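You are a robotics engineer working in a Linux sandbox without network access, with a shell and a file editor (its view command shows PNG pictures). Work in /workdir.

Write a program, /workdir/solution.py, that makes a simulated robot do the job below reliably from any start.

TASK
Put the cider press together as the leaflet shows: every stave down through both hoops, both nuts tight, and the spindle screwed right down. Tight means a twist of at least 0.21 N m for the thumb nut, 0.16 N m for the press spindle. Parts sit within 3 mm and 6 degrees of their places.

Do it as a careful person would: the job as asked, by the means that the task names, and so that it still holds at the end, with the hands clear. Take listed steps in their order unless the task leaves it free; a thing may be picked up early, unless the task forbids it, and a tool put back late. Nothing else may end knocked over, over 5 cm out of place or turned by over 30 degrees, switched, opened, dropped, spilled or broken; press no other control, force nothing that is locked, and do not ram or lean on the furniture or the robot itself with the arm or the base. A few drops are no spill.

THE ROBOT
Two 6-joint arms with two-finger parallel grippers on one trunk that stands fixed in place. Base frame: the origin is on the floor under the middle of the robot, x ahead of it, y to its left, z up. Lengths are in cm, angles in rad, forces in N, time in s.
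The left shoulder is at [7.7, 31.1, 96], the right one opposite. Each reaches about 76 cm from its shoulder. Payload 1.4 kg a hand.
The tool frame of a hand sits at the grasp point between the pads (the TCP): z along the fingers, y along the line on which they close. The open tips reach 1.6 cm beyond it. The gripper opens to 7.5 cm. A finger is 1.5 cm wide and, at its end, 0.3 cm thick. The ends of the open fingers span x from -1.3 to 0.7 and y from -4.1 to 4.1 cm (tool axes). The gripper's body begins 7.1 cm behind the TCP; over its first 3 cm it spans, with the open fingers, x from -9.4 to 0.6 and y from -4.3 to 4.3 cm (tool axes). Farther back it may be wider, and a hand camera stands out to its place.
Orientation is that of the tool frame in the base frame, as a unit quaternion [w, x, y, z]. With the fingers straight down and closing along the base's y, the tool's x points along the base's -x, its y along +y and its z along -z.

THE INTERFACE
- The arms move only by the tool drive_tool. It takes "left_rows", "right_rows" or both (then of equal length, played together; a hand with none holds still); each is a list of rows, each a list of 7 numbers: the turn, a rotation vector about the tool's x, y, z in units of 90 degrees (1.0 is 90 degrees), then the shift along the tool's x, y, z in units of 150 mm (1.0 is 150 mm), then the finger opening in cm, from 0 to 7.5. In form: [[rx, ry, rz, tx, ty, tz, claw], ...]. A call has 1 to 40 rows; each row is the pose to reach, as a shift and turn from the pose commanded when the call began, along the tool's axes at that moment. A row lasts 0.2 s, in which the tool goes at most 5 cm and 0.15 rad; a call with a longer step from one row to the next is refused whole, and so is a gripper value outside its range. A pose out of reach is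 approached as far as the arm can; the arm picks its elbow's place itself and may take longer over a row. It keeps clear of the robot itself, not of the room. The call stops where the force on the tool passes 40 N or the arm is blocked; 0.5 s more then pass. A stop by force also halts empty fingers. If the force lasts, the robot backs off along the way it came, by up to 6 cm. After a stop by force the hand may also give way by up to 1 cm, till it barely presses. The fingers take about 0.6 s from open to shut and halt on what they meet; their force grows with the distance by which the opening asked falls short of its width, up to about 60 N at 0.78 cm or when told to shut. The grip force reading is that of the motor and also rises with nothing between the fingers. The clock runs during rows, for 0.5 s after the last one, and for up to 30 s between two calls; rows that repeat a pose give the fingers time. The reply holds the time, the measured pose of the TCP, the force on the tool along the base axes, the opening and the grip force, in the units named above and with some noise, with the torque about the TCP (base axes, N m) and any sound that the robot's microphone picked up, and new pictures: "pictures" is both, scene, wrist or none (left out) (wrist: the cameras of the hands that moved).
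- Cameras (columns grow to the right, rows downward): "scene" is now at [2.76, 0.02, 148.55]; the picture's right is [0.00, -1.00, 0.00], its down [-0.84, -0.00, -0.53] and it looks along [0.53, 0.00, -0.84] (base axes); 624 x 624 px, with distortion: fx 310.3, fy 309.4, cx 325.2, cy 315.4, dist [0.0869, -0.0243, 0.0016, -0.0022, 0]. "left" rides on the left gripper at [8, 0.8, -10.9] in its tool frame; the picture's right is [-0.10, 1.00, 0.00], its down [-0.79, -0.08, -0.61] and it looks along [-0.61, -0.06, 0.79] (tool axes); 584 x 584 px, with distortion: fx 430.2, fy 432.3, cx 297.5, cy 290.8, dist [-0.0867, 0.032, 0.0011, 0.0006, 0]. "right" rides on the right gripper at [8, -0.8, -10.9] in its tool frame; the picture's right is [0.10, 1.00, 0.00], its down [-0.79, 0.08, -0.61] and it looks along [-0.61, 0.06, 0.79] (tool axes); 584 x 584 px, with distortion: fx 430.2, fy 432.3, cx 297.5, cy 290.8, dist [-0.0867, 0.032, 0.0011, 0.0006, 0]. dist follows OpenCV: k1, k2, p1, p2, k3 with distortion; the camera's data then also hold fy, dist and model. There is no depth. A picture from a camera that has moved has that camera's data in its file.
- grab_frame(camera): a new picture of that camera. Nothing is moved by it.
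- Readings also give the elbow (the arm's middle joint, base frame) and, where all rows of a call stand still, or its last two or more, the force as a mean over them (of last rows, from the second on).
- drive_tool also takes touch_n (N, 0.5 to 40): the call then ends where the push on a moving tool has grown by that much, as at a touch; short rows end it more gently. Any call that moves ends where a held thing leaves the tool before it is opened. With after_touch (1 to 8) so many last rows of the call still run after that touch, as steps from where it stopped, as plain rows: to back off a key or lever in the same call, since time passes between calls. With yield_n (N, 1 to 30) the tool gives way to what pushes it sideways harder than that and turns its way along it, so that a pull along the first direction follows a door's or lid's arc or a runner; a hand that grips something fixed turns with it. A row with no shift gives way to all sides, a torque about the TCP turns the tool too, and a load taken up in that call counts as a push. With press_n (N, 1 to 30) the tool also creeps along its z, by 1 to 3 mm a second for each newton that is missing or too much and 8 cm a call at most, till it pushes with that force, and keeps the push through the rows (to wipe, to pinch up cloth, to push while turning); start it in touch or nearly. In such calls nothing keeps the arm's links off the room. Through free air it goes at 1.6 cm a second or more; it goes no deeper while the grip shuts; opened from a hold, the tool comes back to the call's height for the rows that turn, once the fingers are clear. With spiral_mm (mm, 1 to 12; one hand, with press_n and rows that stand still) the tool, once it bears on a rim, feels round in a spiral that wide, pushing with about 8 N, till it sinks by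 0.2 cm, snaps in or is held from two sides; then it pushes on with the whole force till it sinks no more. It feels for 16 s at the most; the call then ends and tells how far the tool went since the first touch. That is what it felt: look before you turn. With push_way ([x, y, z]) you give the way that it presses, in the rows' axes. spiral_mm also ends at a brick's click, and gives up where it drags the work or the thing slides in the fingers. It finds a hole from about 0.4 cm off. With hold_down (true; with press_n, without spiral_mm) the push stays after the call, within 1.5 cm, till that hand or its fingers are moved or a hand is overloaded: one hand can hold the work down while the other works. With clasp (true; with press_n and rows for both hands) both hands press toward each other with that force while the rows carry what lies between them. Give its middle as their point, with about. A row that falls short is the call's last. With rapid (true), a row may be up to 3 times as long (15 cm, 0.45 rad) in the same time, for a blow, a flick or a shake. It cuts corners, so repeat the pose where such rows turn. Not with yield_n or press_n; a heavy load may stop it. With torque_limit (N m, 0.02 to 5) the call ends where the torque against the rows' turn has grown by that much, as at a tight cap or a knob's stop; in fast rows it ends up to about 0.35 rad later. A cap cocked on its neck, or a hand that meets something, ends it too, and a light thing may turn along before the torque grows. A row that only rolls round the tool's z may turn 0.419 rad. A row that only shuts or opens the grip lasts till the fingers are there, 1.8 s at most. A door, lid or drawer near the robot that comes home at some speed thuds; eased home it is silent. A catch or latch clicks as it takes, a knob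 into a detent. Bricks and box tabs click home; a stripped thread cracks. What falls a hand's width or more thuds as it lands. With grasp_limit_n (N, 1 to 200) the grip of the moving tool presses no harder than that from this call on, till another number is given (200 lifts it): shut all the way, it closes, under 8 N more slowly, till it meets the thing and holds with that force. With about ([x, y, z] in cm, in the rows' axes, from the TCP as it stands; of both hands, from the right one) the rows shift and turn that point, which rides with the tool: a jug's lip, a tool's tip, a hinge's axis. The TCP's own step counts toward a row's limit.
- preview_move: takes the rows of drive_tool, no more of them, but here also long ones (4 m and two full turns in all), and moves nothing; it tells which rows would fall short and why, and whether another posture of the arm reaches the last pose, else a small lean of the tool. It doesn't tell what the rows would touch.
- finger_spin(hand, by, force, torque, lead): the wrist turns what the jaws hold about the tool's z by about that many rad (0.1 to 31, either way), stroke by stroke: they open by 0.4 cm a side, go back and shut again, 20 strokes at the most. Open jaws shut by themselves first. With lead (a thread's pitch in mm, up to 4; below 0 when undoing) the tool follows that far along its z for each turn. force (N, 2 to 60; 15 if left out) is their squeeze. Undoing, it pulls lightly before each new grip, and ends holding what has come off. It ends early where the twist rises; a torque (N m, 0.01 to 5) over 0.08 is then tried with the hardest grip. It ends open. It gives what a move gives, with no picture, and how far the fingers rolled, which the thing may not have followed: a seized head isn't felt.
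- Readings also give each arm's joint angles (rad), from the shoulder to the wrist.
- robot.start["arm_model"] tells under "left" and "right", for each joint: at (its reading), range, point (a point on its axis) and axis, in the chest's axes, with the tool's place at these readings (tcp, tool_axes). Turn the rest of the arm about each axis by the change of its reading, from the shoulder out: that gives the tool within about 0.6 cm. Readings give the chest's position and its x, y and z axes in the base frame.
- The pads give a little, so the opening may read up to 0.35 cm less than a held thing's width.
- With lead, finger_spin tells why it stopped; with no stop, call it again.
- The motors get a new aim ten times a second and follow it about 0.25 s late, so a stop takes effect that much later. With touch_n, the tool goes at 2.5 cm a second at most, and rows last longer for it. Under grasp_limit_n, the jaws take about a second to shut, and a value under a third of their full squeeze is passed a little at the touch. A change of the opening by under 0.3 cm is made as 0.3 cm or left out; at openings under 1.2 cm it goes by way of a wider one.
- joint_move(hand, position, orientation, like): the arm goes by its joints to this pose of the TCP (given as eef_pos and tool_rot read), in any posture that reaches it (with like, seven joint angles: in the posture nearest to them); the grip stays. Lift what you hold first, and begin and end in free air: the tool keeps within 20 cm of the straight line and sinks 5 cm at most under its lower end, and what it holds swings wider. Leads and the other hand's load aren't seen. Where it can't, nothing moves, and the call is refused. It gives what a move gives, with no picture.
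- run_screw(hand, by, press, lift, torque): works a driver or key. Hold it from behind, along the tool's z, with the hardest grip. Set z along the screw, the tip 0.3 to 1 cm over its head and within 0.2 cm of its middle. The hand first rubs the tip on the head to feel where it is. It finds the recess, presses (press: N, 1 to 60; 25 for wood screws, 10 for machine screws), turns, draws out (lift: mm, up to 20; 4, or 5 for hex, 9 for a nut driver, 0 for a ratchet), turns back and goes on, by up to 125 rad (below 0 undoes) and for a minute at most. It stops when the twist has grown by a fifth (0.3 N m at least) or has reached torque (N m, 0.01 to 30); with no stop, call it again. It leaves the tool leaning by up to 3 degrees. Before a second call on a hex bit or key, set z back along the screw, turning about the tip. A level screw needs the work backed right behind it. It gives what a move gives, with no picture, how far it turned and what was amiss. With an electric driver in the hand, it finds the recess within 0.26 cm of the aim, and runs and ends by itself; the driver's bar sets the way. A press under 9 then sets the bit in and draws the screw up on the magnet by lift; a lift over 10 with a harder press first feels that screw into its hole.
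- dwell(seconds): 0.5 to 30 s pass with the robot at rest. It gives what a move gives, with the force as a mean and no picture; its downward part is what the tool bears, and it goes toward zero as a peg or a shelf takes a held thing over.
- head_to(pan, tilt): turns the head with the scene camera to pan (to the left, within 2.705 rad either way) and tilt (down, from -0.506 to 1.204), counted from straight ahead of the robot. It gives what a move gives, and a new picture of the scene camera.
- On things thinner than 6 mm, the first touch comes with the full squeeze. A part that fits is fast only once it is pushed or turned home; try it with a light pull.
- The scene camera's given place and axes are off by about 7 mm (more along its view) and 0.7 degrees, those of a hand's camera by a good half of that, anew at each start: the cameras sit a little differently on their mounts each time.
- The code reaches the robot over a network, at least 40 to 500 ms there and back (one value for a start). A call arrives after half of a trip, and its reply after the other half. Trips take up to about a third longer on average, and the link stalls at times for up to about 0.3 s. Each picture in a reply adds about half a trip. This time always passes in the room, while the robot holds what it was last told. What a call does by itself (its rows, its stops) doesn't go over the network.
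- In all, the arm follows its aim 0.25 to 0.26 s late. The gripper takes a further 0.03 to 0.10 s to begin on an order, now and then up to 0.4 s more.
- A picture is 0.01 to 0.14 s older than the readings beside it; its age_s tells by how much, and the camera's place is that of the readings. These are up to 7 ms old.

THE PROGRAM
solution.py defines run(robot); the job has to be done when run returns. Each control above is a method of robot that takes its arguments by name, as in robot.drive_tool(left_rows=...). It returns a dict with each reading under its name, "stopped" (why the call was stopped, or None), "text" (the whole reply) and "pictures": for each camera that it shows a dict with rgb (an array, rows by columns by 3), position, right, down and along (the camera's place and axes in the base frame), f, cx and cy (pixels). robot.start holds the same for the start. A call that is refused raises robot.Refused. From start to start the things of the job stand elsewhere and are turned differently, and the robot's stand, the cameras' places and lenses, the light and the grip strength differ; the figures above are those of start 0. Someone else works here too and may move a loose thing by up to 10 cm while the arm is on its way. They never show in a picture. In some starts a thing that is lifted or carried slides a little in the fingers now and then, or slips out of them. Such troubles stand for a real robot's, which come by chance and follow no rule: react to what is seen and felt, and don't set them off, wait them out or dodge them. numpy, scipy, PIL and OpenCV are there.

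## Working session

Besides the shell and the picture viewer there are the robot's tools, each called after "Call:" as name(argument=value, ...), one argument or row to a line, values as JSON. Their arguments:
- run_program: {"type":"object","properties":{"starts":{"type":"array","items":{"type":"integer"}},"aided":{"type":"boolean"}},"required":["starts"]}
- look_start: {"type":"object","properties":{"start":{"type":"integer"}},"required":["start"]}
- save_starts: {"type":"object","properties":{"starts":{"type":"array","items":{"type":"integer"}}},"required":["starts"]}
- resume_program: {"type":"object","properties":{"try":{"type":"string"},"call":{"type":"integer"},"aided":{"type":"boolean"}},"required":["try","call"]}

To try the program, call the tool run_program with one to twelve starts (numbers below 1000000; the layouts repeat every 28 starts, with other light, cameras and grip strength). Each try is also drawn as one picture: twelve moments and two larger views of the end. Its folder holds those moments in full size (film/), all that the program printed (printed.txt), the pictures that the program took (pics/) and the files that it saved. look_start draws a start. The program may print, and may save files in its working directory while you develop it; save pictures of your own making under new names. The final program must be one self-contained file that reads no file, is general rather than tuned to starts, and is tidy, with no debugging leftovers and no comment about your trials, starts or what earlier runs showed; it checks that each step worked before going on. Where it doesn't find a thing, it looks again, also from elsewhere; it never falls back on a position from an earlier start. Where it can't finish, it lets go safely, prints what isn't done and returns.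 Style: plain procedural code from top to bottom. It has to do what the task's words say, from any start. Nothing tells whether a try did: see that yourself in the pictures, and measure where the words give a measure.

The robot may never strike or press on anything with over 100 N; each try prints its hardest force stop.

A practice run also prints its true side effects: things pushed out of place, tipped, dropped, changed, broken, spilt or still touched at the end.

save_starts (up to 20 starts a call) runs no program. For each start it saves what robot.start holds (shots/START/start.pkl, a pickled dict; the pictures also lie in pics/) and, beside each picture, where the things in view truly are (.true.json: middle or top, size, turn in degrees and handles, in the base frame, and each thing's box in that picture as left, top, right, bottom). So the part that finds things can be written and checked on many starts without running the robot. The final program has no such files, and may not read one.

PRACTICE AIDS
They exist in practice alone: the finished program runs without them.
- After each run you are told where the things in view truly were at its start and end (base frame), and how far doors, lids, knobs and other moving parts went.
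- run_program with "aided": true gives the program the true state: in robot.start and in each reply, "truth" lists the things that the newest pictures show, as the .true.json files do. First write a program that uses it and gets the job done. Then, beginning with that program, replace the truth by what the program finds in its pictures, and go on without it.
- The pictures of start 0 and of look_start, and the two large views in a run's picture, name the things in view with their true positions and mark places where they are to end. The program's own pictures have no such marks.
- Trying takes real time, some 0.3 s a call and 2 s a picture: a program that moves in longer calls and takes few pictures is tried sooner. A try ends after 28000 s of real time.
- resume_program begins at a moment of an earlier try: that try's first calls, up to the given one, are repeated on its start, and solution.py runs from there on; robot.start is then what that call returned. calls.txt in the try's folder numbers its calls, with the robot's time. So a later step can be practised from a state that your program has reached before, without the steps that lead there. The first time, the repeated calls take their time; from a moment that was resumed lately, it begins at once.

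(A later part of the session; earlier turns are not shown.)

View /workdir/v/a.png

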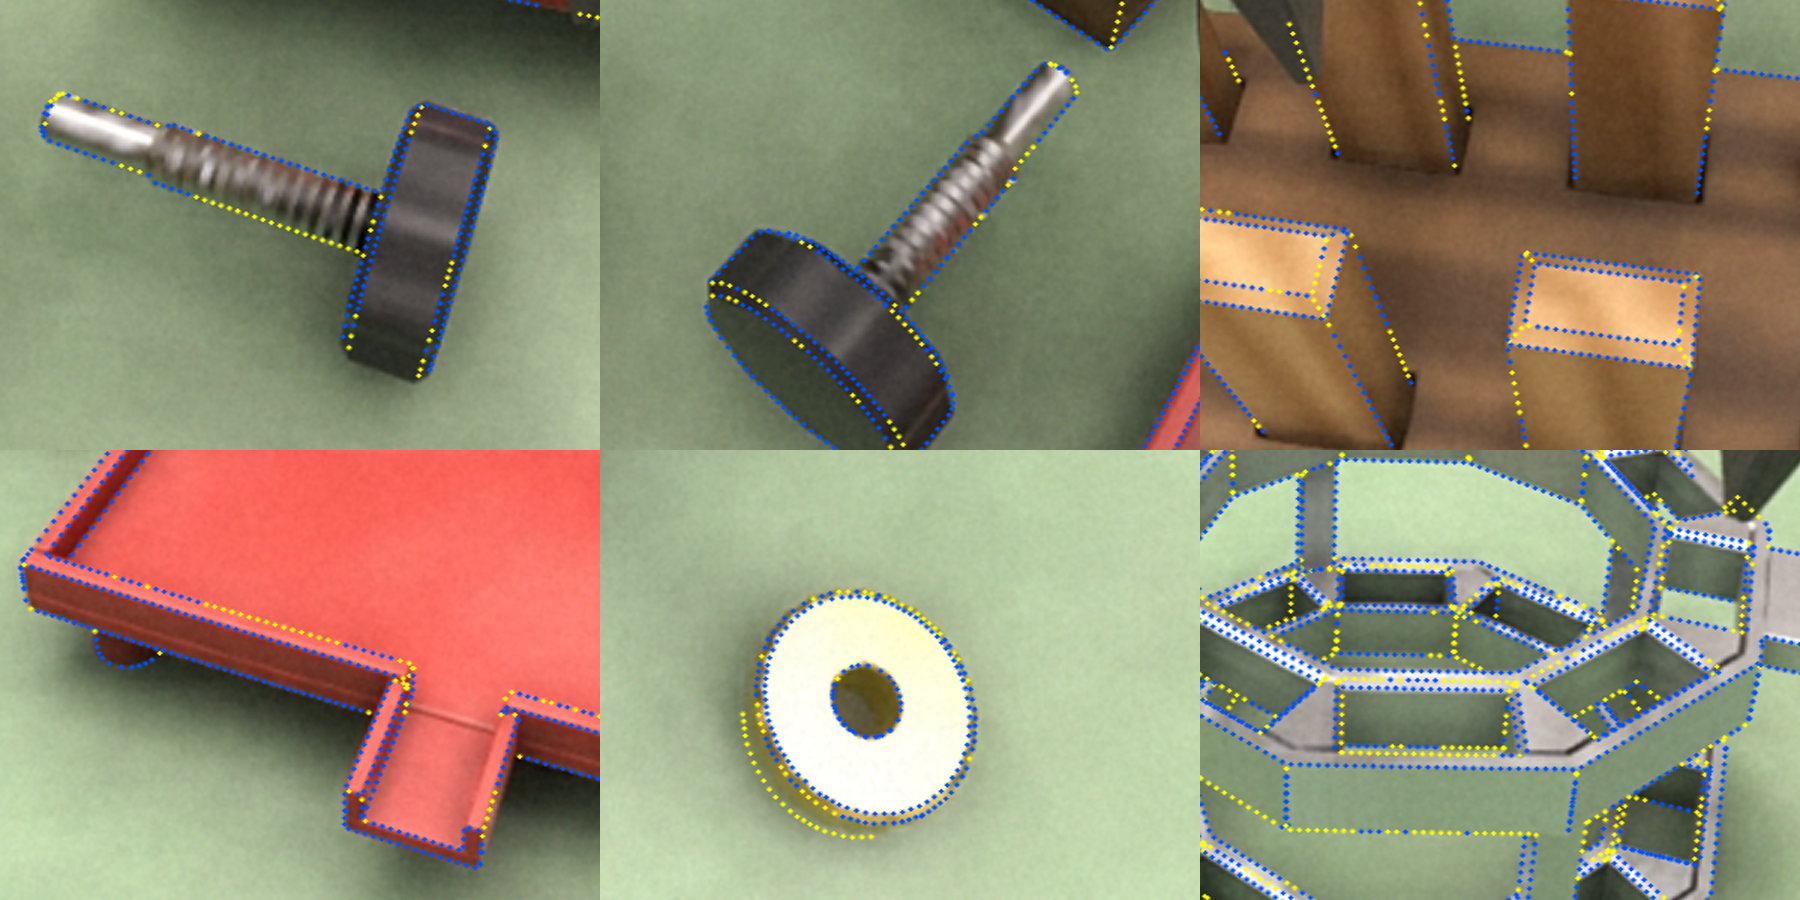

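```bash
cd /workdir; ls; wc -l src/*.py
```

```text
ba0.py
ba1.py
ba2.py
ba_cams.pkl
ba_state.pkl
crop.py
mont.py
montage.py
pics
runs
shots
solution.py
src
start0
t1.py
t2.py
t3.py
v
  106 src/base.py
   74 src/dims.py
   16 src/e1.py
   20 src/e2.py
   38 src/e3.py
   25 src/e4.py
  221 src/vis.py
  500 total
```

```bash
cd /workdir; cat src/base.py
```

```text
import numpy as np, cv2, time, pickle, os, sys
from scipy.spatial.transform import Rotation as Rot
np.set_printoptions(precision=2, suppress=True, linewidth=170)

def rv(v): return cv2.Rodrigues(np.asarray(v, float))[0]
def logr(R): return Rot.from_matrix(R).as_rotvec()
def pose(R, p):
    T = np.eye(4); T[:3, :3] = R; T[:3, 3] = p; return T
def inv(T): return pose(T[:3, :3].T, -T[:3, :3].T @ T[:3, 3])
def quat_R(q): return Rot.from_quat([q[1], q[2], q[3], q[0]]).as_matrix()
def R_quat(R):
    x, y, z, w = Rot.from_matrix(R).as_quat(); return [w, x, y, z]
DOWN = np.diag([-1., 1, -1])
def tool_R(az, tilt=0., roll=0.):
    return rv([0, 0, az]) @ rv([0, -tilt, 0]) @ DOWN @ rv([0, 0, roll])
def read_pose(r, h): return pose(quat_R(r[h + '_tool_rot']), r[h + '_eef_pos'])
BASE = {'left': np.array([6., 30]), 'right': np.array([6., -30])}
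def azim(h, p): return np.arctan2(p[1] - BASE[h][1], p[0] - BASE[h][0])
S = {}
LOG = []
def begin(robot):
    S['robot'] = robot; S['last'] = robot.start
    for h in ('left', 'right'):
        S[h] = read_pose(robot.start, h); S[h + 'g'] = robot.start[h + '_gripper_width']
def note(tag, r):
    S['last'] = r
    LOG.append(dict(tag=tag, r=r, cmd={h: S[h].copy() for h in ('left', 'right')}))
    return r
def move(h, T, grip=None, step=3., turn=.12, hold=0, **kw):
    C = S[h]; D = inv(C) @ T; w = logr(D[:3, :3]); t = D[:3, 3]
    n = max(1, int(np.ceil(max(np.linalg.norm(t) / step, np.linalg.norm(w) / turn))))
    n = min(n, 40 - hold)
    g = S[h + 'g'] if grip is None else grip
    rows = [[*map(float, w * min(1, k / n) / (np.pi / 2)), *map(float, t * min(1, k / n) / 15), float(g)] for k in range(1, n + 1 + hold)]
    r = S['robot'].drive_tool(**{h + '_rows': rows}, **kw)
    S[h + 'g'] = g
    S[h] = read_pose(r, h) if r['stopped'] else T.copy()
    return note('move ' + h, r)
def err(h, T=None):
    T = S[h] if T is None else T
    M = read_pose(S['last'], h)
    return M[:3, 3] - T[:3, 3], np.degrees(logr(M[:3, :3] @ T[:3, :3].T))
def look_at(h, p, dist, az=None, tilt=0., roll=0.):
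    az = azim(h, p) if az is None else az
    R = tool_R(az, tilt, roll); s = 1 if h == 'left' else -1
    along = R @ np.array([-.61, -.06 * s, .79])
    return pose(R, np.asarray(p) - dist * along - R @ np.array([8, .8 * s, -10.9]))
def dump():
    pickle.dump(LOG, open('log.pkl', 'wb'))

LIM = np.array([[-2.58, 2.58], [-1.535, 2.059], [.035, 3.054], [-1.535, 1.535], [-1.535, 1.535], [-2.059, 2.059]])
def Rx(a): c, s = np.cos(a), np.sin(a); return np.array([[1, 0, 0], [0, c, -s], [0, s, c]])
def Ry(a): c, s = np.cos(a), np.sin(a); return np.array([[c, 0, s], [0, 1, 0], [-s, 0, c]])
def Rz(a): c, s = np.cos(a), np.sin(a); return np.array([[c, -s, 0], [s, c, 0], [0, 0, 1]])
def joints(r, h):
    q = r[h + '_joint angles']; s = 1 if h == 'right' else -1
    return np.array([s * q[0], q[1], q[3], q[4], s * (q[5] - np.pi / 2), s * q[6]])
def fk(h, q):
    a = np.array([q[1], q[1] + q[2] - .2402, q[1] + q[2] + q[3]]); L = np.array([26.4, 25.224, 7.4])
    r = 2 + L @ np.sin(a)
    R = Rz(q[0]) @ Ry(a[2]) @ Rx(q[4]) @ Rz(q[5])
    W = np.array([BASE[h][0] + r * np.cos(q[0]), BASE[h][1] + r * np.sin(q[0]), 96 + L @ np.cos(a)])
    return pose(R, W + R @ [4.4, 0, 16.63])
def ik(h, T):
    R = T[:3, :3]; W = T[:3, 3] - R @ [4.4, 0, 16.63]
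    az = azim(h, W); M = Rz(-az) @ R
    a5 = -np.arcsin(np.clip(M[1, 2], -1, 1)); pitch = np.arctan2(M[0, 2], M[2, 2]) % (2 * np.pi)
    roll = np.arctan2(M[1, 0], M[1, 1])
    r = np.hypot(*(W[:2] - BASE[h])) - 2 - 7.4 * np.sin(pitch); z = W[2] - 96 - 7.4 * np.cos(pitch)
    c = (r * r + z * z - 26.4 ** 2 - 25.224 ** 2) / (2 * 26.4 * 25.224)
    if abs(c) > 1: return None
    e = np.arccos(c); q2 = np.arctan2(r, z) - np.arctan2(25.224 * np.sin(e), 26.4 + 25.224 * c)
    return np.array([az, q2, e + .2402, pitch - q2 - e - .2402, a5, roll])
def margin(h, T):
    q = ik(h, T)
    if q is None: return -1
    return min((q - LIM[:, 0]).min(), (LIM[:, 1] - q).min(), q[2] - .2402)
def rows_call(h, Ts, grip=None, **kw):
    C = S[h]; g = S[h + 'g'] if grip is None else grip; rows = []
    for T in Ts:
        D = inv(C) @ T
        rows.append([*map(float, logr(D[:3, :3]) / (np.pi / 2)), *map(float, D[:3, 3] / 15), float(g)])
    r = S['robot'].drive_tool(**{h + '_rows': rows}, **kw)
    S[h + 'g'] = g
    S[h] = read_pose(r, h) if r['stopped'] else Ts[-1].copy()
    for k in r:
        if 'out of reach' in k: print(k, r[k])
    return note('rows ' + h, r)
def jmove(h, T, grip=None, hold=1, **kw):
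    q0, q1 = ik(h, S[h]), ik(h, T)
    assert margin(h, T) > 0, (h, T, q1)
    n = 1
    while True:
        Ts = [fk(h, q0 + (q1 - q0) * k / n) for k in range(n + 1)]
        if all(np.linalg.norm(a[:3, 3] - b[:3, 3]) < 4 and np.linalg.norm(logr(a[:3, :3].T @ b[:3, :3])) < .14 for a, b in zip(Ts, Ts[1:])): break
        n += 1
    Ts = Ts[1:] + [T] * hold
    while len(Ts) > 40:
        rows_call(h, Ts[:20], grip); Ts = Ts[20:]
    return rows_call(h, Ts, grip, **kw)
def shift(T, d): return pose(T[:3, :3], T[:3, 3] + d)
def say(*a):
    with open('out.txt', 'a') as f: print(*a, file=f)
def view_pose(h, p, psi, tilt, d, x=0.):
    R = tool_R(psi, tilt)
    return pose(R, np.asarray(p, float) - R @ [x, 0, d])
```

```bash
cd /workdir; cat src/vis.py; cat src/dims.py
```

```text
from scipy.spatial import ConvexHull
TABLE = 74.
GREEN, RED, WOOD, BLACK, STEEL, BRASS, BROWN, HOLE, ARM = range(9)
# brightness, red - green, blue - green of each paint, and how far its brightness can be trusted
PAINT = np.array([[150, -30, -35, .5], [110, 140, -5, .2], [150, 45, -45, .2], [45, 0, 0, 1], [170, 0, 0, 0], [150, 30, -110, .2],
                  [90, 35, -30, .5], [25, 5, -5, 1], [55, 0, 0, 1]], float)

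def solid(points, paint, drawn=True):
    points = np.asarray(points, float)
    hull = ConvexHull(points); eq = hull.equations
    face = np.argmax(eq[:, :3] @ eq[:, :3].T > 1 - 1e-7, axis=1)
    edges = [(tri[(k + 1) % 3], tri[(k + 2) % 3], face[i], face[j]) for i, tri in enumerate(hull.simplices)
             for k, j in enumerate(hull.neighbors[i]) if j > i and face[i] != face[j] and drawn]
    edges = np.array(edges, int).reshape(-1, 4)
    return dict(points=points, planes=eq[np.unique(face)], ends=edges[:, :2], normals=eq[edges[:, 2:], :3], paint=paint)

def model(solids):
    at = np.cumsum([0] + [len(s['points']) for s in solids])
    return dict(points=np.vstack([s['points'] for s in solids]), npoints=np.diff(at),
                planes=np.vstack([s['planes'] for s in solids]), nplanes=np.array([len(s['planes']) for s in solids]),
                ends=np.vstack([s['ends'] + a for s, a in zip(solids, at)]), normals=np.vstack([s['normals'] for s in solids]),
                paint=np.array([s['paint'] for s in solids]))

def rect(x0, x1, y0, y1, z): return [[x0, y0, z], [x1, y0, z], [x1, y1, z], [x0, y1, z]]
def box(x0, x1, y0, y1, z0, z1): return rect(x0, x1, y0, y1, z0) + rect(x0, x1, y0, y1, z1)
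def lathe(profile, x=0., y=0., n=20):
    a = np.arange(n) * 2 * np.pi / n; k = 2 / (1 + np.cos(np.pi / n))
    return [[x + k * r * np.cos(t), y + k * r * np.sin(t), z] for r, z in profile for t in a]
def turned(points, a): return np.asarray(points, float) @ Rz(a).T

def camera(pic):
    rgb = pic['rgb'].astype(np.float32)
    img = np.dstack([rgb.mean(2), rgb[..., 0] - rgb[..., 1], rgb[..., 2] - rgb[..., 1]])
    u, _, v = np.linalg.svd(np.array([pic['right'], pic['down'], pic['along']]).T)
    return dict(img=cv2.GaussianBlur(img, (0, 0), .7), rgb=pic['rgb'], f=np.array([pic['f'], pic.get('fy', pic['f'])]), c=np.array([pic['cx'], pic['cy']]),
                dist=np.array(pic.get('dist', np.zeros(5))), T=pose(u @ v, pic['position']), size=rgb.shape[0])

def to_pixel(cam, xy):
    k1, k2, p1, p2, k3 = cam['dist']; x, y = xy[..., 0], xy[..., 1]; r = np.minimum(x * x + y * y, 3)
    g = 1 + r * (k1 + r * (k2 + r * k3))
    return np.stack([x * g + 2 * p1 * x * y + p2 * (r + 2 * x * x), y * g + p1 * (r + 2 * y * y) + 2 * p2 * x * y], -1) * cam['f'] + cam['c']
def project(cam, X, T=None):
    T = cam['T'] if T is None else T
    P = (np.asarray(X, float) - T[:3, 3]) @ T[:3, :3]
    return to_pixel(cam, P[..., :2] / np.maximum(P[..., 2:], 1e-3))
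def rays(cam, uv):
    uv = np.asarray(uv, float); xy = (uv - cam['c']) / cam['f']
    for _ in range(6): xy = xy + (uv - to_pixel(cam, xy)) / cam['f']
    return np.concatenate([xy, np.ones_like(xy[..., :1])], -1) @ cam['T'][:3, :3].T
def on_level(cam, uv, z):
    d = rays(cam, uv); o = cam['T'][:3, 3]
    return o + d * ((z - o[2]) / np.minimum(d[..., 2:], -1e-3))

def stage(T, bodies):
    """All solids of the bodies [(model, pose)] in the frame of a camera at T."""
    P, planes, owner = [], [], []
    for k, (m, B) in enumerate(bodies):
        D = inv(T) @ B
        P.append(m['points'] @ D[:3, :3].T + D[:3, 3])
        n = m['planes'][:, :3] @ D[:3, :3].T
        planes.append(np.c_[n, m['planes'][:, 3] - n @ D[:3, 3]]); owner += [k] * len(m['paint'])
    npoints, nplanes, paint = (np.concatenate([m[key] for m, _ in bodies]) for key in ('npoints', 'nplanes', 'paint'))
    Q = np.vstack(P); at = np.cumsum(npoints) - npoints
    xy = Q[:, :2] / np.maximum(Q[:, 2:], 1e-2)
    lo, hi = np.minimum.reduceat(xy, at), np.maximum.reduceat(xy, at)
    lo[np.maximum.reduceat(Q[:, 2], at) < .5] = 1e9
    return dict(P=P, planes=np.vstack(planes), nplanes=nplanes, first=np.cumsum(nplanes) - nplanes, lo=lo, hi=hi, paint=paint, owner=np.array(owner))

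def cast(st, xy):
    """Depth, solid (-1: none) and face normal met by the rays through xy."""
    depth, which, normal = np.full(len(xy), 1e4), np.full(len(xy), -1), np.zeros((len(xy), 3))
    x, y = xy[:, :1], xy[:, 1:]
    ray, sol = np.nonzero((x > st['lo'][:, 0]) & (x < st['hi'][:, 0]) & (y > st['lo'][:, 1]) & (y < st['hi'][:, 1]))
    if not len(ray): return depth, which, normal
    n = st['nplanes'][sol]; at = np.cumsum(n) - n
    idx = np.arange(n.sum()) + np.repeat(st['first'][sol] - at, n); rr = np.repeat(ray, n); pl = st['planes'][idx]
    slope = pl[:, 0] * xy[rr, 0] + pl[:, 1] * xy[rr, 1] + pl[:, 2]
    t = -pl[:, 3] / np.where(slope == 0, 1e-12, slope)
    t_in = np.where(slope < 0, t, -1e9)
    enter = np.maximum.reduceat(t_in, at); leave = np.minimum.reduceat(np.where(slope < 0, 1e9, t), at)
    face = np.maximum.reduceat(np.where(t_in == np.repeat(enter, n), idx, 0), at)
    hit = np.flatnonzero((enter < leave) & (enter > .5)); hit = hit[np.argsort(-enter[hit])]
    depth[ray[hit]], which[ray[hit]], normal[ray[hit]] = enter[hit], sol[hit], st['planes'][face[hit], :3]
    return depth, which, normal

def outline(cam, T, bodies, wanted, gap=5.):
    """Points on the visible edges of the wanted bodies."""
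    st = stage(T, bodies); f = cam['f'][0]; parts = []
    for k in wanted:
        m, B = bodies[k]; P = st['P'][k]; A, E = P[m['ends'][:, 0]], P[m['ends'][:, 1]]
        eye = (inv(B) @ T)[:3, 3] - m['points'][m['ends'][:, 0]]
        front = np.einsum('ekj,ej->ek', m['normals'], eye) > 0
        sharp = np.einsum('ej,ej->e', m['normals'][:, 0], m['normals'][:, 1]) < .85
        e = np.flatnonzero(((front[:, 0] != front[:, 1]) | (front[:, 0] & sharp)) & (A[:, 2] > 2) & (E[:, 2] > 2))
        length = np.linalg.norm(A[e, :2] / A[e, 2:] - E[e, :2] / E[e, 2:], axis=1) * f
        n = np.minimum(length / gap + (e * .618) % 1, 150).astype(int)
        s = (np.arange(n.sum()) - np.repeat(np.cumsum(n) - n, n) + .5) / np.repeat(n, n); e = np.repeat(e, n)
        parts.append((A[e] + s[:, None] * (E[e] - A[e]), E[e] - A[e], np.full(len(e), k), m['ends'][e], s))
    P, D, body, ends, s = (np.concatenate(p) for p in zip(*parts))
    xy = P[:, :2] / P[:, 2:]; uv = to_pixel(cam, xy)
    tangent = D[:, :2] - xy * D[:, 2:]; tangent /= np.linalg.norm(tangent, axis=1, keepdims=True) + 1e-12
    n = np.c_[-tangent[:, 1], tangent[:, 0]]
    keep = np.all((uv > 4) & (uv < cam['size'] - 5), axis=1)
    P, xy, uv, n, body, ends, s = (a[keep] for a in (P, xy, uv, n, body, ends, s))
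    depth, which, normal = (a.reshape(2, len(P), *a.shape[1:]) for a in cast(st, np.vstack([xy - n * .9 / f, xy + n * .9 / f])))
    paint = np.where(which >= 0, st['paint'][which], GREEN)
    tol = .12 + P[:, 2] * 4 / f
    own = (which >= 0) & (st['owner'][which] == body)
    crease = np.einsum('ij,ij->i', normal[0], normal[1]) < .88
    jump = np.abs(depth[0] - depth[1]) > 2.5 * tol
    keep = (depth.min(0) > P[:, 2] - tol) & (own & (depth < P[:, 2] + 4 * tol)).any(0) & (crease | jump | (paint[0] != paint[1]))
    uv2 = to_pixel(cam, xy + n / f) - uv; gain = np.linalg.norm(uv2, axis=1)
    t2 = to_pixel(cam, xy + np.c_[n[:, 1], -n[:, 0]] / f) - uv; t2 /= np.linalg.norm(t2, axis=1, keepdims=True)
    g = np.c_[n, -(n * xy).sum(1)] * (f * gain / P[:, 2])[:, None] @ T[:3, :3].T
    out = dict(X=P @ T[:3, :3].T + T[:3, 3], uv=uv, n=np.c_[-t2[:, 1], t2[:, 0]], g=g, body=body, paint=paint.T, ends=ends, s=s, jump=jump)
    return {k: v[keep] for k, v in out.items()}

def edge_peaks(cam, o, reach):
    """Across each outline point: how well each place fits the expected edge, and where it peaks."""
    t = np.arange(-reach - 2, reach + 3.); n = o['n']; side = np.c_[n[:, 1], -n[:, 0]]
    grid = (o['uv'][:, None] + t[:, None] * n[:, None]).astype(np.float32)
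    taps = [cv2.remap(cam['img'], grid + (k * side[:, None]).astype(np.float32), None, cv2.INTER_LINEAR, borderMode=cv2.BORDER_REPLICATE) for k in (-1.5, 0, 1.5)]
    line = sum(taps) / 3; weight = np.array([1, 1.3, .8], np.float32)
    d = (line[:, 2:] - line[:, :-2]) / 2 * weight
    lengthwise = np.linalg.norm((taps[2] - taps[0])[:, 1:-1] / 3 * weight, axis=2)
    size = np.linalg.norm(d, axis=2)
    a, b = PAINT[o['paint'][:, 0]], PAINT[o['paint'][:, 1]]
    trust = np.c_[np.minimum(np.maximum(a[:, 3], b[:, 3]), 2 * np.minimum(a[:, 3], b[:, 3]) + .2 * (np.maximum(a[:, 3], b[:, 3]) == 1)), np.ones((len(a), 2))]
    want = (b - a)[:, :3] * trust * weight; sure = np.linalg.norm(want, axis=1)
    dd = d * trust[:, None]
    agree = np.einsum('itk,ik->it', dd, want) / (np.sqrt((dd * dd).sum(2) + 1) * (sure[:, None] + 1e-6))
    sure = np.clip(sure / 80, 0, 1)[:, None]
    level = cv2.blur(line[..., 0], (9, 1))[:, 1:-1]
    strength = size / (level + 60) * 210
    score = strength / (strength + 7) * np.clip(1 - sure * (.9 - agree), 0, 1) * size ** 2 / (size ** 2 + 4 * lengthwise ** 2 + 1e-6)
    l, c, r = size[:, :-2], size[:, 1:-1], size[:, 2:]
    peak = (c > l) & (c >= r) & (strength[:, 1:-1] > 1.8)
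    where = t[2:-2] + np.where(peak, .5 * (l - r) / np.minimum(l - 2 * c + r, -1e-6), 0)
    return np.where(peak, score[:, 1:-1], 0), where

def pull_table(score, where, sigma):
    """For each whole-pixel offset: the best peak nearby and its worth."""
    k = int(np.ceil(2.5 * sigma)); n = score.shape[1]; t = np.arange(n) - (n - 1) / 2
    S_, W_ = np.pad(score, ((0, 0), (k, k))), np.pad(where, ((0, 0), (k, k)))
    best, target, worth = np.zeros(score.shape), np.tile(t, (len(score), 1)), np.zeros(score.shape)
    for j in range(2 * k + 1):
        s, w = S_[:, j:j + n], W_[:, j:j + n]
        v = s * np.exp(-.5 * ((w - t) / sigma) ** 2); better = v > best
        best = np.where(better, v, best); target = np.where(better, w, target); worth = np.where(better, s, worth)
    return target, worth

def pulls(table, shift, sigma):
    target, worth = table; n = target.shape[1]
    i = np.clip(np.rint(shift + (n - 1) / 2).astype(int), 0, n - 1) + np.arange(len(target)) * n
    r = target.ravel()[i] - shift
    return r, worth.ravel()[i] * np.exp(-.5 * (r / sigma) ** 2)

def twist(T, d, about=None):
    about = T[:3, 3] if about is None else about; R = rv(d[3:])
    return pose(R @ T[:3, :3], R @ (T[:3, 3] - about) + about + d[:3])
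def lever(o, about): return np.c_[o['g'], np.cross(o['X'] - about, o['g'])]

def draw(cam, o, scale=2, w=None):
    im = cv2.resize(cam['rgb'][..., ::-1], None, fx=scale, fy=scale, interpolation=cv2.INTER_CUBIC)
    for i, p in enumerate((o['uv'] + .5) * scale - .5):
        col = (255, 0, 255) if w is None else (255, 80, 0) if w[i] > .25 else (0, 255, 255)
        cv2.circle(im, (int(p[0] * 16), int(p[1] * 16)), 16, col, -1, cv2.LINE_AA, 4)
    return im if cam['size'] > 600 else im[::-1, ::-1].copy()

RNG = np.random.default_rng(0)
def root(cov):
    w, v = np.linalg.eigh(cov); keep = w > 1e-12
    return v[:, keep] * np.sqrt(w[keep])

def match(cams, bodies, wanted, cov, hidden=None, tries=150, pixel=2., gap=5.):
    """Shifts and turns the cameras and the wanted bodies, as far as cov (6 rows each, cameras first) makes it likely, till their edges fit the pictures."""
    L = root(cov); u = np.zeros(L.shape[1]); nc = len(cams); centres = [bodies[k][1][:3, 3] for k in wanted]
    def at(u):
        d = (L @ u).reshape(-1, 6); placed = list(bodies)
        for j, k in enumerate(wanted): placed[k] = (bodies[k][0], twist(bodies[k][1], d[nc + j]))
        return [twist(c['T'], d[i]) for i, c in enumerate(cams)], placed
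    def linear(u, gap):
        Ts, placed = at(u); os_, Js = [], []
        for i, c in enumerate(cams):
            o = outline(c, Ts[i], placed + (hidden(i, Ts[i]) if hidden else []), wanted, gap)
            J = np.zeros((len(o['uv']), len(cov))); J[:, 6 * i:6 * i + 6] = -lever(o, Ts[i][:3, 3])
            for j, k in enumerate(wanted):
                m = o['body'] == k; J[m, 6 * (nc + j):6 * (nc + j) + 6] = lever(o, placed[k][1][:3, 3])[m]
            os_.append(o); Js.append(J)
        return os_, np.vstack(Js)
    def peaks(os_, reach):
        found = [edge_peaks(c, o, reach) for c, o in zip(cams, os_) if len(o['uv'])]
        return [np.vstack(a) for a in zip(*found)]
    spread = 1.
    for stage_ in range(4):
        os_, Jf = linear(u, gap * (1.5 if stage_ == 0 else 1)); J = Jf @ L
        if len(J) < 6: return None
        wide = np.percentile(np.linalg.norm(J, axis=1), 90) * spread
        search = stage_ < 2 and tries and wide > 1.
        reach = int(np.clip(2.5 * wide + 4, 5, 70)) if search else 5
        score, where = peaks(os_, reach)
        U = np.zeros((1, len(u)))
        if search:
            U = np.vstack([U, RNG.normal(size=(tries, len(u))) * spread * RNG.uniform(.3, 1.2, (tries, 1))])
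        for sigma in [s for s in (8, 4, 2) if search and s < 1.2 * wide or s == 2 and stage_ < 3] + [1.]:
            table = pull_table(score, where, sigma); noise = pixel * max(1, sigma)
            if len(U) > 1:
                step = np.linalg.inv(.4 * J.T @ J / noise ** 2 + np.eye(len(u)))
                for _ in range(6):
                    r, w = pulls(table, U @ J.T, sigma)
                    U = U + ((w * r) @ J / noise ** 2 - (u + U)) @ step
                worth = pulls(table, U @ J.T, sigma)[1].sum(1) * (sigma / noise) ** 2 - .5 * ((u + U) ** 2).sum(1)
                U = U[np.argsort(-worth)[:max(len(U) // 2, 8) if sigma > 1 else 1]]
            if len(U) == 1:
                for _ in range(5):
                    r, w = pulls(table, J @ U[0], sigma)
                    U = U + np.linalg.solve((J.T * w) @ J / noise ** 2 + np.eye(len(u)), J.T @ (w * r) / noise ** 2 - u - U[0])
        u = u + U[0]; spread = min(1., max(.2, 3 / wide))
    r, w = pulls(table, J @ U[0], 1.); Ts, placed = at(u); cut = np.cumsum([len(o['uv']) for o in os_])[:-1]
    for o, wi, ri in zip(os_, np.split(w, cut), np.split(r, cut)): o['w'], o['r'] = wi, ri
    return dict(cams=Ts, bodies=placed, d=L @ u, u=u, info=(Jf.T * w) @ Jf / pixel ** 2, outlines=os_, w=w)
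DIM = dict(
 pan=dict(hx=11., hy=8., z0=2.4, zf=3.0, zr=4.0, wall=.3, sx=1.3, sy=10.8, sz0=1.6, szr=2.6, sw=.3, fx=9.4, fy=6.4, fr=1., rod=8.2, rr=.4, rt=.25, rz=17.8),
 hoop=dict(ao=5.99, so=5.68, si=4.35, ai=4.05, sw=1.22, h=1.3, c=.12, ew=1.2, ez0=5.6, ez1=6.2, hole=.52, pw=.4, pi=5.5, po=6.15, rod=8.2),
 stave=dict(a=1.15, b=.6, c=.2, cz=.2),
 rack=dict(hx=12., hy=4.8, h=2.6, dx=4.6, dy=2.6),
 plunger=dict(r=3.9, h=1.4, s=1.1, cap=9.7, rc=1.15),
 sleeve=dict(r=.98, b=.52),
 nut=dict(r=1.5, b=.42, c=.1),
 beam=dict(w=1.6, h=2.0, br=1.2, bi=.75, hole=.52, rod=8.2),
 spindle=dict(rk=2.15, hk=1.5, ck=.15, rt=.58, lt=4.1, rp=.45, L=6.3),
 block=dict(a=2.6, h=3.5, b=.65))
def shape(kind, d):
    g = type('G', (), d); out = []
    if kind == 'pan':
        out.append((box(-g.hx, g.hx, -g.hy, g.hy, g.z0, g.zf), RED))
        out.append((box(-g.hx, g.hx, g.hy - g.wall, g.hy, g.zf, g.zr), RED))
        out.append((box(-g.sx, g.sx, -g.sy, -g.hy, g.sz0, g.zf), RED))
        for s in (-1, 1):
            out.append((box(s * g.hx, s * (g.hx - g.wall), -g.hy, g.hy, g.zf, g.zr), RED))
            out.append((box(s * g.hx, s * (g.sx - g.sw), -g.hy, g.wall - g.hy, g.zf, g.zr), RED))
            out.append((box(s * g.sx, s * (g.sx - g.sw), -g.sy, -g.hy, g.zf, g.szr), RED))
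            out.append((lathe([(g.rr, g.zf), (g.rr, g.rz), (g.rt, 18)], s * g.rod, 0, 16), STEEL))
            for t in (-1, 1): out.append((lathe([(g.fr, 0), (g.fr, g.z0)], s * g.fx, t * g.fy, 16), RED))
    if kind == 'hoop':
        k = np.tan(np.pi / 10)
        def bar(a0, a1, z): return [[a0, -a0 * k, z], [a0, a0 * k, z], [a1, a1 * k, z], [a1, -a1 * k, z]]
        def wedge(w, z):
            p = [[g.si - g.c, w, z], [g.so + g.c, w, z]]
            return p + [list(Rz(np.pi / 5) @ [x, -y, z]) for x, y, z in p] + [[g.so + g.c, (g.so + g.c) * k, z]]
        for z0 in (0, 6.2 - g.h):
            z1 = z0 + g.h
            for i in range(10):
                a = i * np.pi / 5
                out.append((turned(bar(g.so, g.ao, z0) + bar(g.so, g.ao, z1 - g.c) + bar(g.so + g.c, g.ao, z1), a), STEEL))
                out.append((turned(bar(g.ai, g.si, z0) + bar(g.ai, g.si, z1 - g.c) + bar(g.ai, g.si - g.c, z1), a), STEEL))
                out.append((turned(wedge(g.sw, z0) + wedge(g.sw, z1 - g.c) + wedge(g.sw + g.c, z1), a), STEEL))
        for a in (54, 126, 234, 306): out.append((turned(box(g.pi, g.po, -g.pw, g.pw, g.h, 6.2 - g.h), np.radians(a)), STEEL))
        for s in (-1, 1):
            out.append((box(s * g.ao, s * 9.8, -g.ew, g.ew, g.ez0, g.ez1), STEEL))
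            out.append((lathe([(g.hole, g.ez1 - .01), (g.hole, g.ez1 + .005)], s * g.rod, 0, 16), GREEN))
    if kind == 'stave':
        out.append((box(-g.a, g.a, -g.b, g.b, g.cz, 9 - g.cz) + box(g.c - g.a, g.a - g.c, g.c - g.b, g.b - g.c, 0, 9), WOOD))
    if kind == 'rack': out.append((box(-g.hx, g.hx, -g.hy, g.hy, 0, g.h), BROWN))
    if kind == 'plunger':
        out += [(lathe([(g.r, 0), (g.r, g.h)], n=32), WOOD), (lathe([(g.s, g.h), (g.s, g.cap)]), WOOD), (lathe([(g.rc, g.cap), (g.rc, 10.5)]), STEEL)]
    if kind == 'sleeve': out += [(lathe([(g.r, 0), (g.r, 5.6)]), BLACK), (lathe([(g.b, 5.59), (g.b, 5.605)], n=16), HOLE)]
    if kind == 'nut': out += [(lathe([(g.r - g.c, 0), (g.r, g.c), (g.r, 1.6 - g.c), (g.r - g.c, 1.6)], n=24), BRASS), (lathe([(g.b, 1.59), (g.b, 1.605)], n=16), HOLE)]
    if kind == 'beam':
        out += [(box(-10, 10, -g.w, g.w, 0, g.h), RED), (lathe([(g.br, g.h), (g.br, 2.3)]), BRASS), (lathe([(g.bi, 2.29), (g.bi, 2.305)], n=16), HOLE)]
        out += [(lathe([(g.hole, g.h - .01), (g.hole, g.h + .005)], s * g.rod, 0, 16), HOLE) for s in (-1, 1)]
    if kind == 'spindle':
        out += [(lathe([(g.rp - .1, 0), (g.rp, .1), (g.rp, g.L - g.lt)], n=16), STEEL), (lathe([(g.rt, g.L - g.lt), (g.rt, g.L)], n=16), STEEL),
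                (lathe([(g.rk - g.ck, g.L), (g.rk, g.L + g.ck), (g.rk, g.L + g.hk - g.ck), (g.rk - g.ck, g.L + g.hk)], n=24), BLACK)]
    if kind == 'block': out += [(box(-g.a, g.a, -g.a, g.a, 0, g.h), BROWN), (lathe([(g.b, g.h - .01), (g.b, g.h + .005)], n=16), HOLE)]
    return out
def build(kind): return model([solid(p, c) for p, c in shape(kind, DIM[kind])])
DIM['finger']=dict(xe=.62, xt=-.45, zt=1.6, x1=-2.9, z1=-1.5, x2=-5.4, z2=-4.2, t0=.3, t1=.65, zk=-1.5, t2=2.3, zb=-5.6, xo=.62, xb=.62)
def finger_shape(d, s):
    g = type('G', (), d); k=(g.zk-g.zt)/(g.z1-g.zt); xk=g.xt+k*(g.x1-g.xt); xe=lambda z: g.xe+(g.xb-g.xe)*(z-g.zt)/(g.zb-g.zt)
    a = [[g.xe, 0, g.zt], [g.xt, 0, g.zt], [g.xe, g.t0, g.zt], [g.xt, g.t0, g.zt]]
    b = [[xe(g.zk), 0, g.zk], [xk, 0, g.zk], [xe(g.zk), g.t1, g.zk], [xk, g.t1, g.zk]]
    c = [[g.xb, 0, g.zb], [g.x2, 0, g.z2], [g.xo, g.t2, g.zb], [g.x2, 1.6, g.z2], [g.x2, 0, g.zb], [g.x2, g.t2, g.zb]]
    e = box(-5.4, g.xb, 0, g.t2, -7.1, g.zb)
    f = [[g.x2, 0, g.z2], [g.x2, 1.6, g.z2]] + rect(-9.3, g.x2, 0, 2.3, -7.1) + [[-9.3, 0, -6.], [-9.3, 2.3, -6.]]
    return [(np.array(p) * [1, s, 1], BLACK) for p in (a + b, b + c, e, f)]
def hand_bodies(T, w):
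    if 'f1' not in S:
        for s in (1, -1): S['f%d' % s] = model([solid(p, c) for p, c in finger_shape(DIM['finger'], s)])
        S['palm'] = model([solid(box(-9.4, .9, -7, 7, -10.1, -6.2), BLACK)])
    return [(S['f%d' % s], T @ pose(np.eye(3), [0, s * w / 2, 0])) for s in (1, -1)] + [(S['palm'], T)]
def cam_mount(h):
    s = 1 if h == 'left' else -1
    u, _, v = np.linalg.svd(np.array([[-.0975 * s, .995, 0], [-.7865, -.077 * s, -.613], [-.61, -.06 * s, .79]]).T)
    return pose(u @ v, [7.97, .8 * s, -11.])
```

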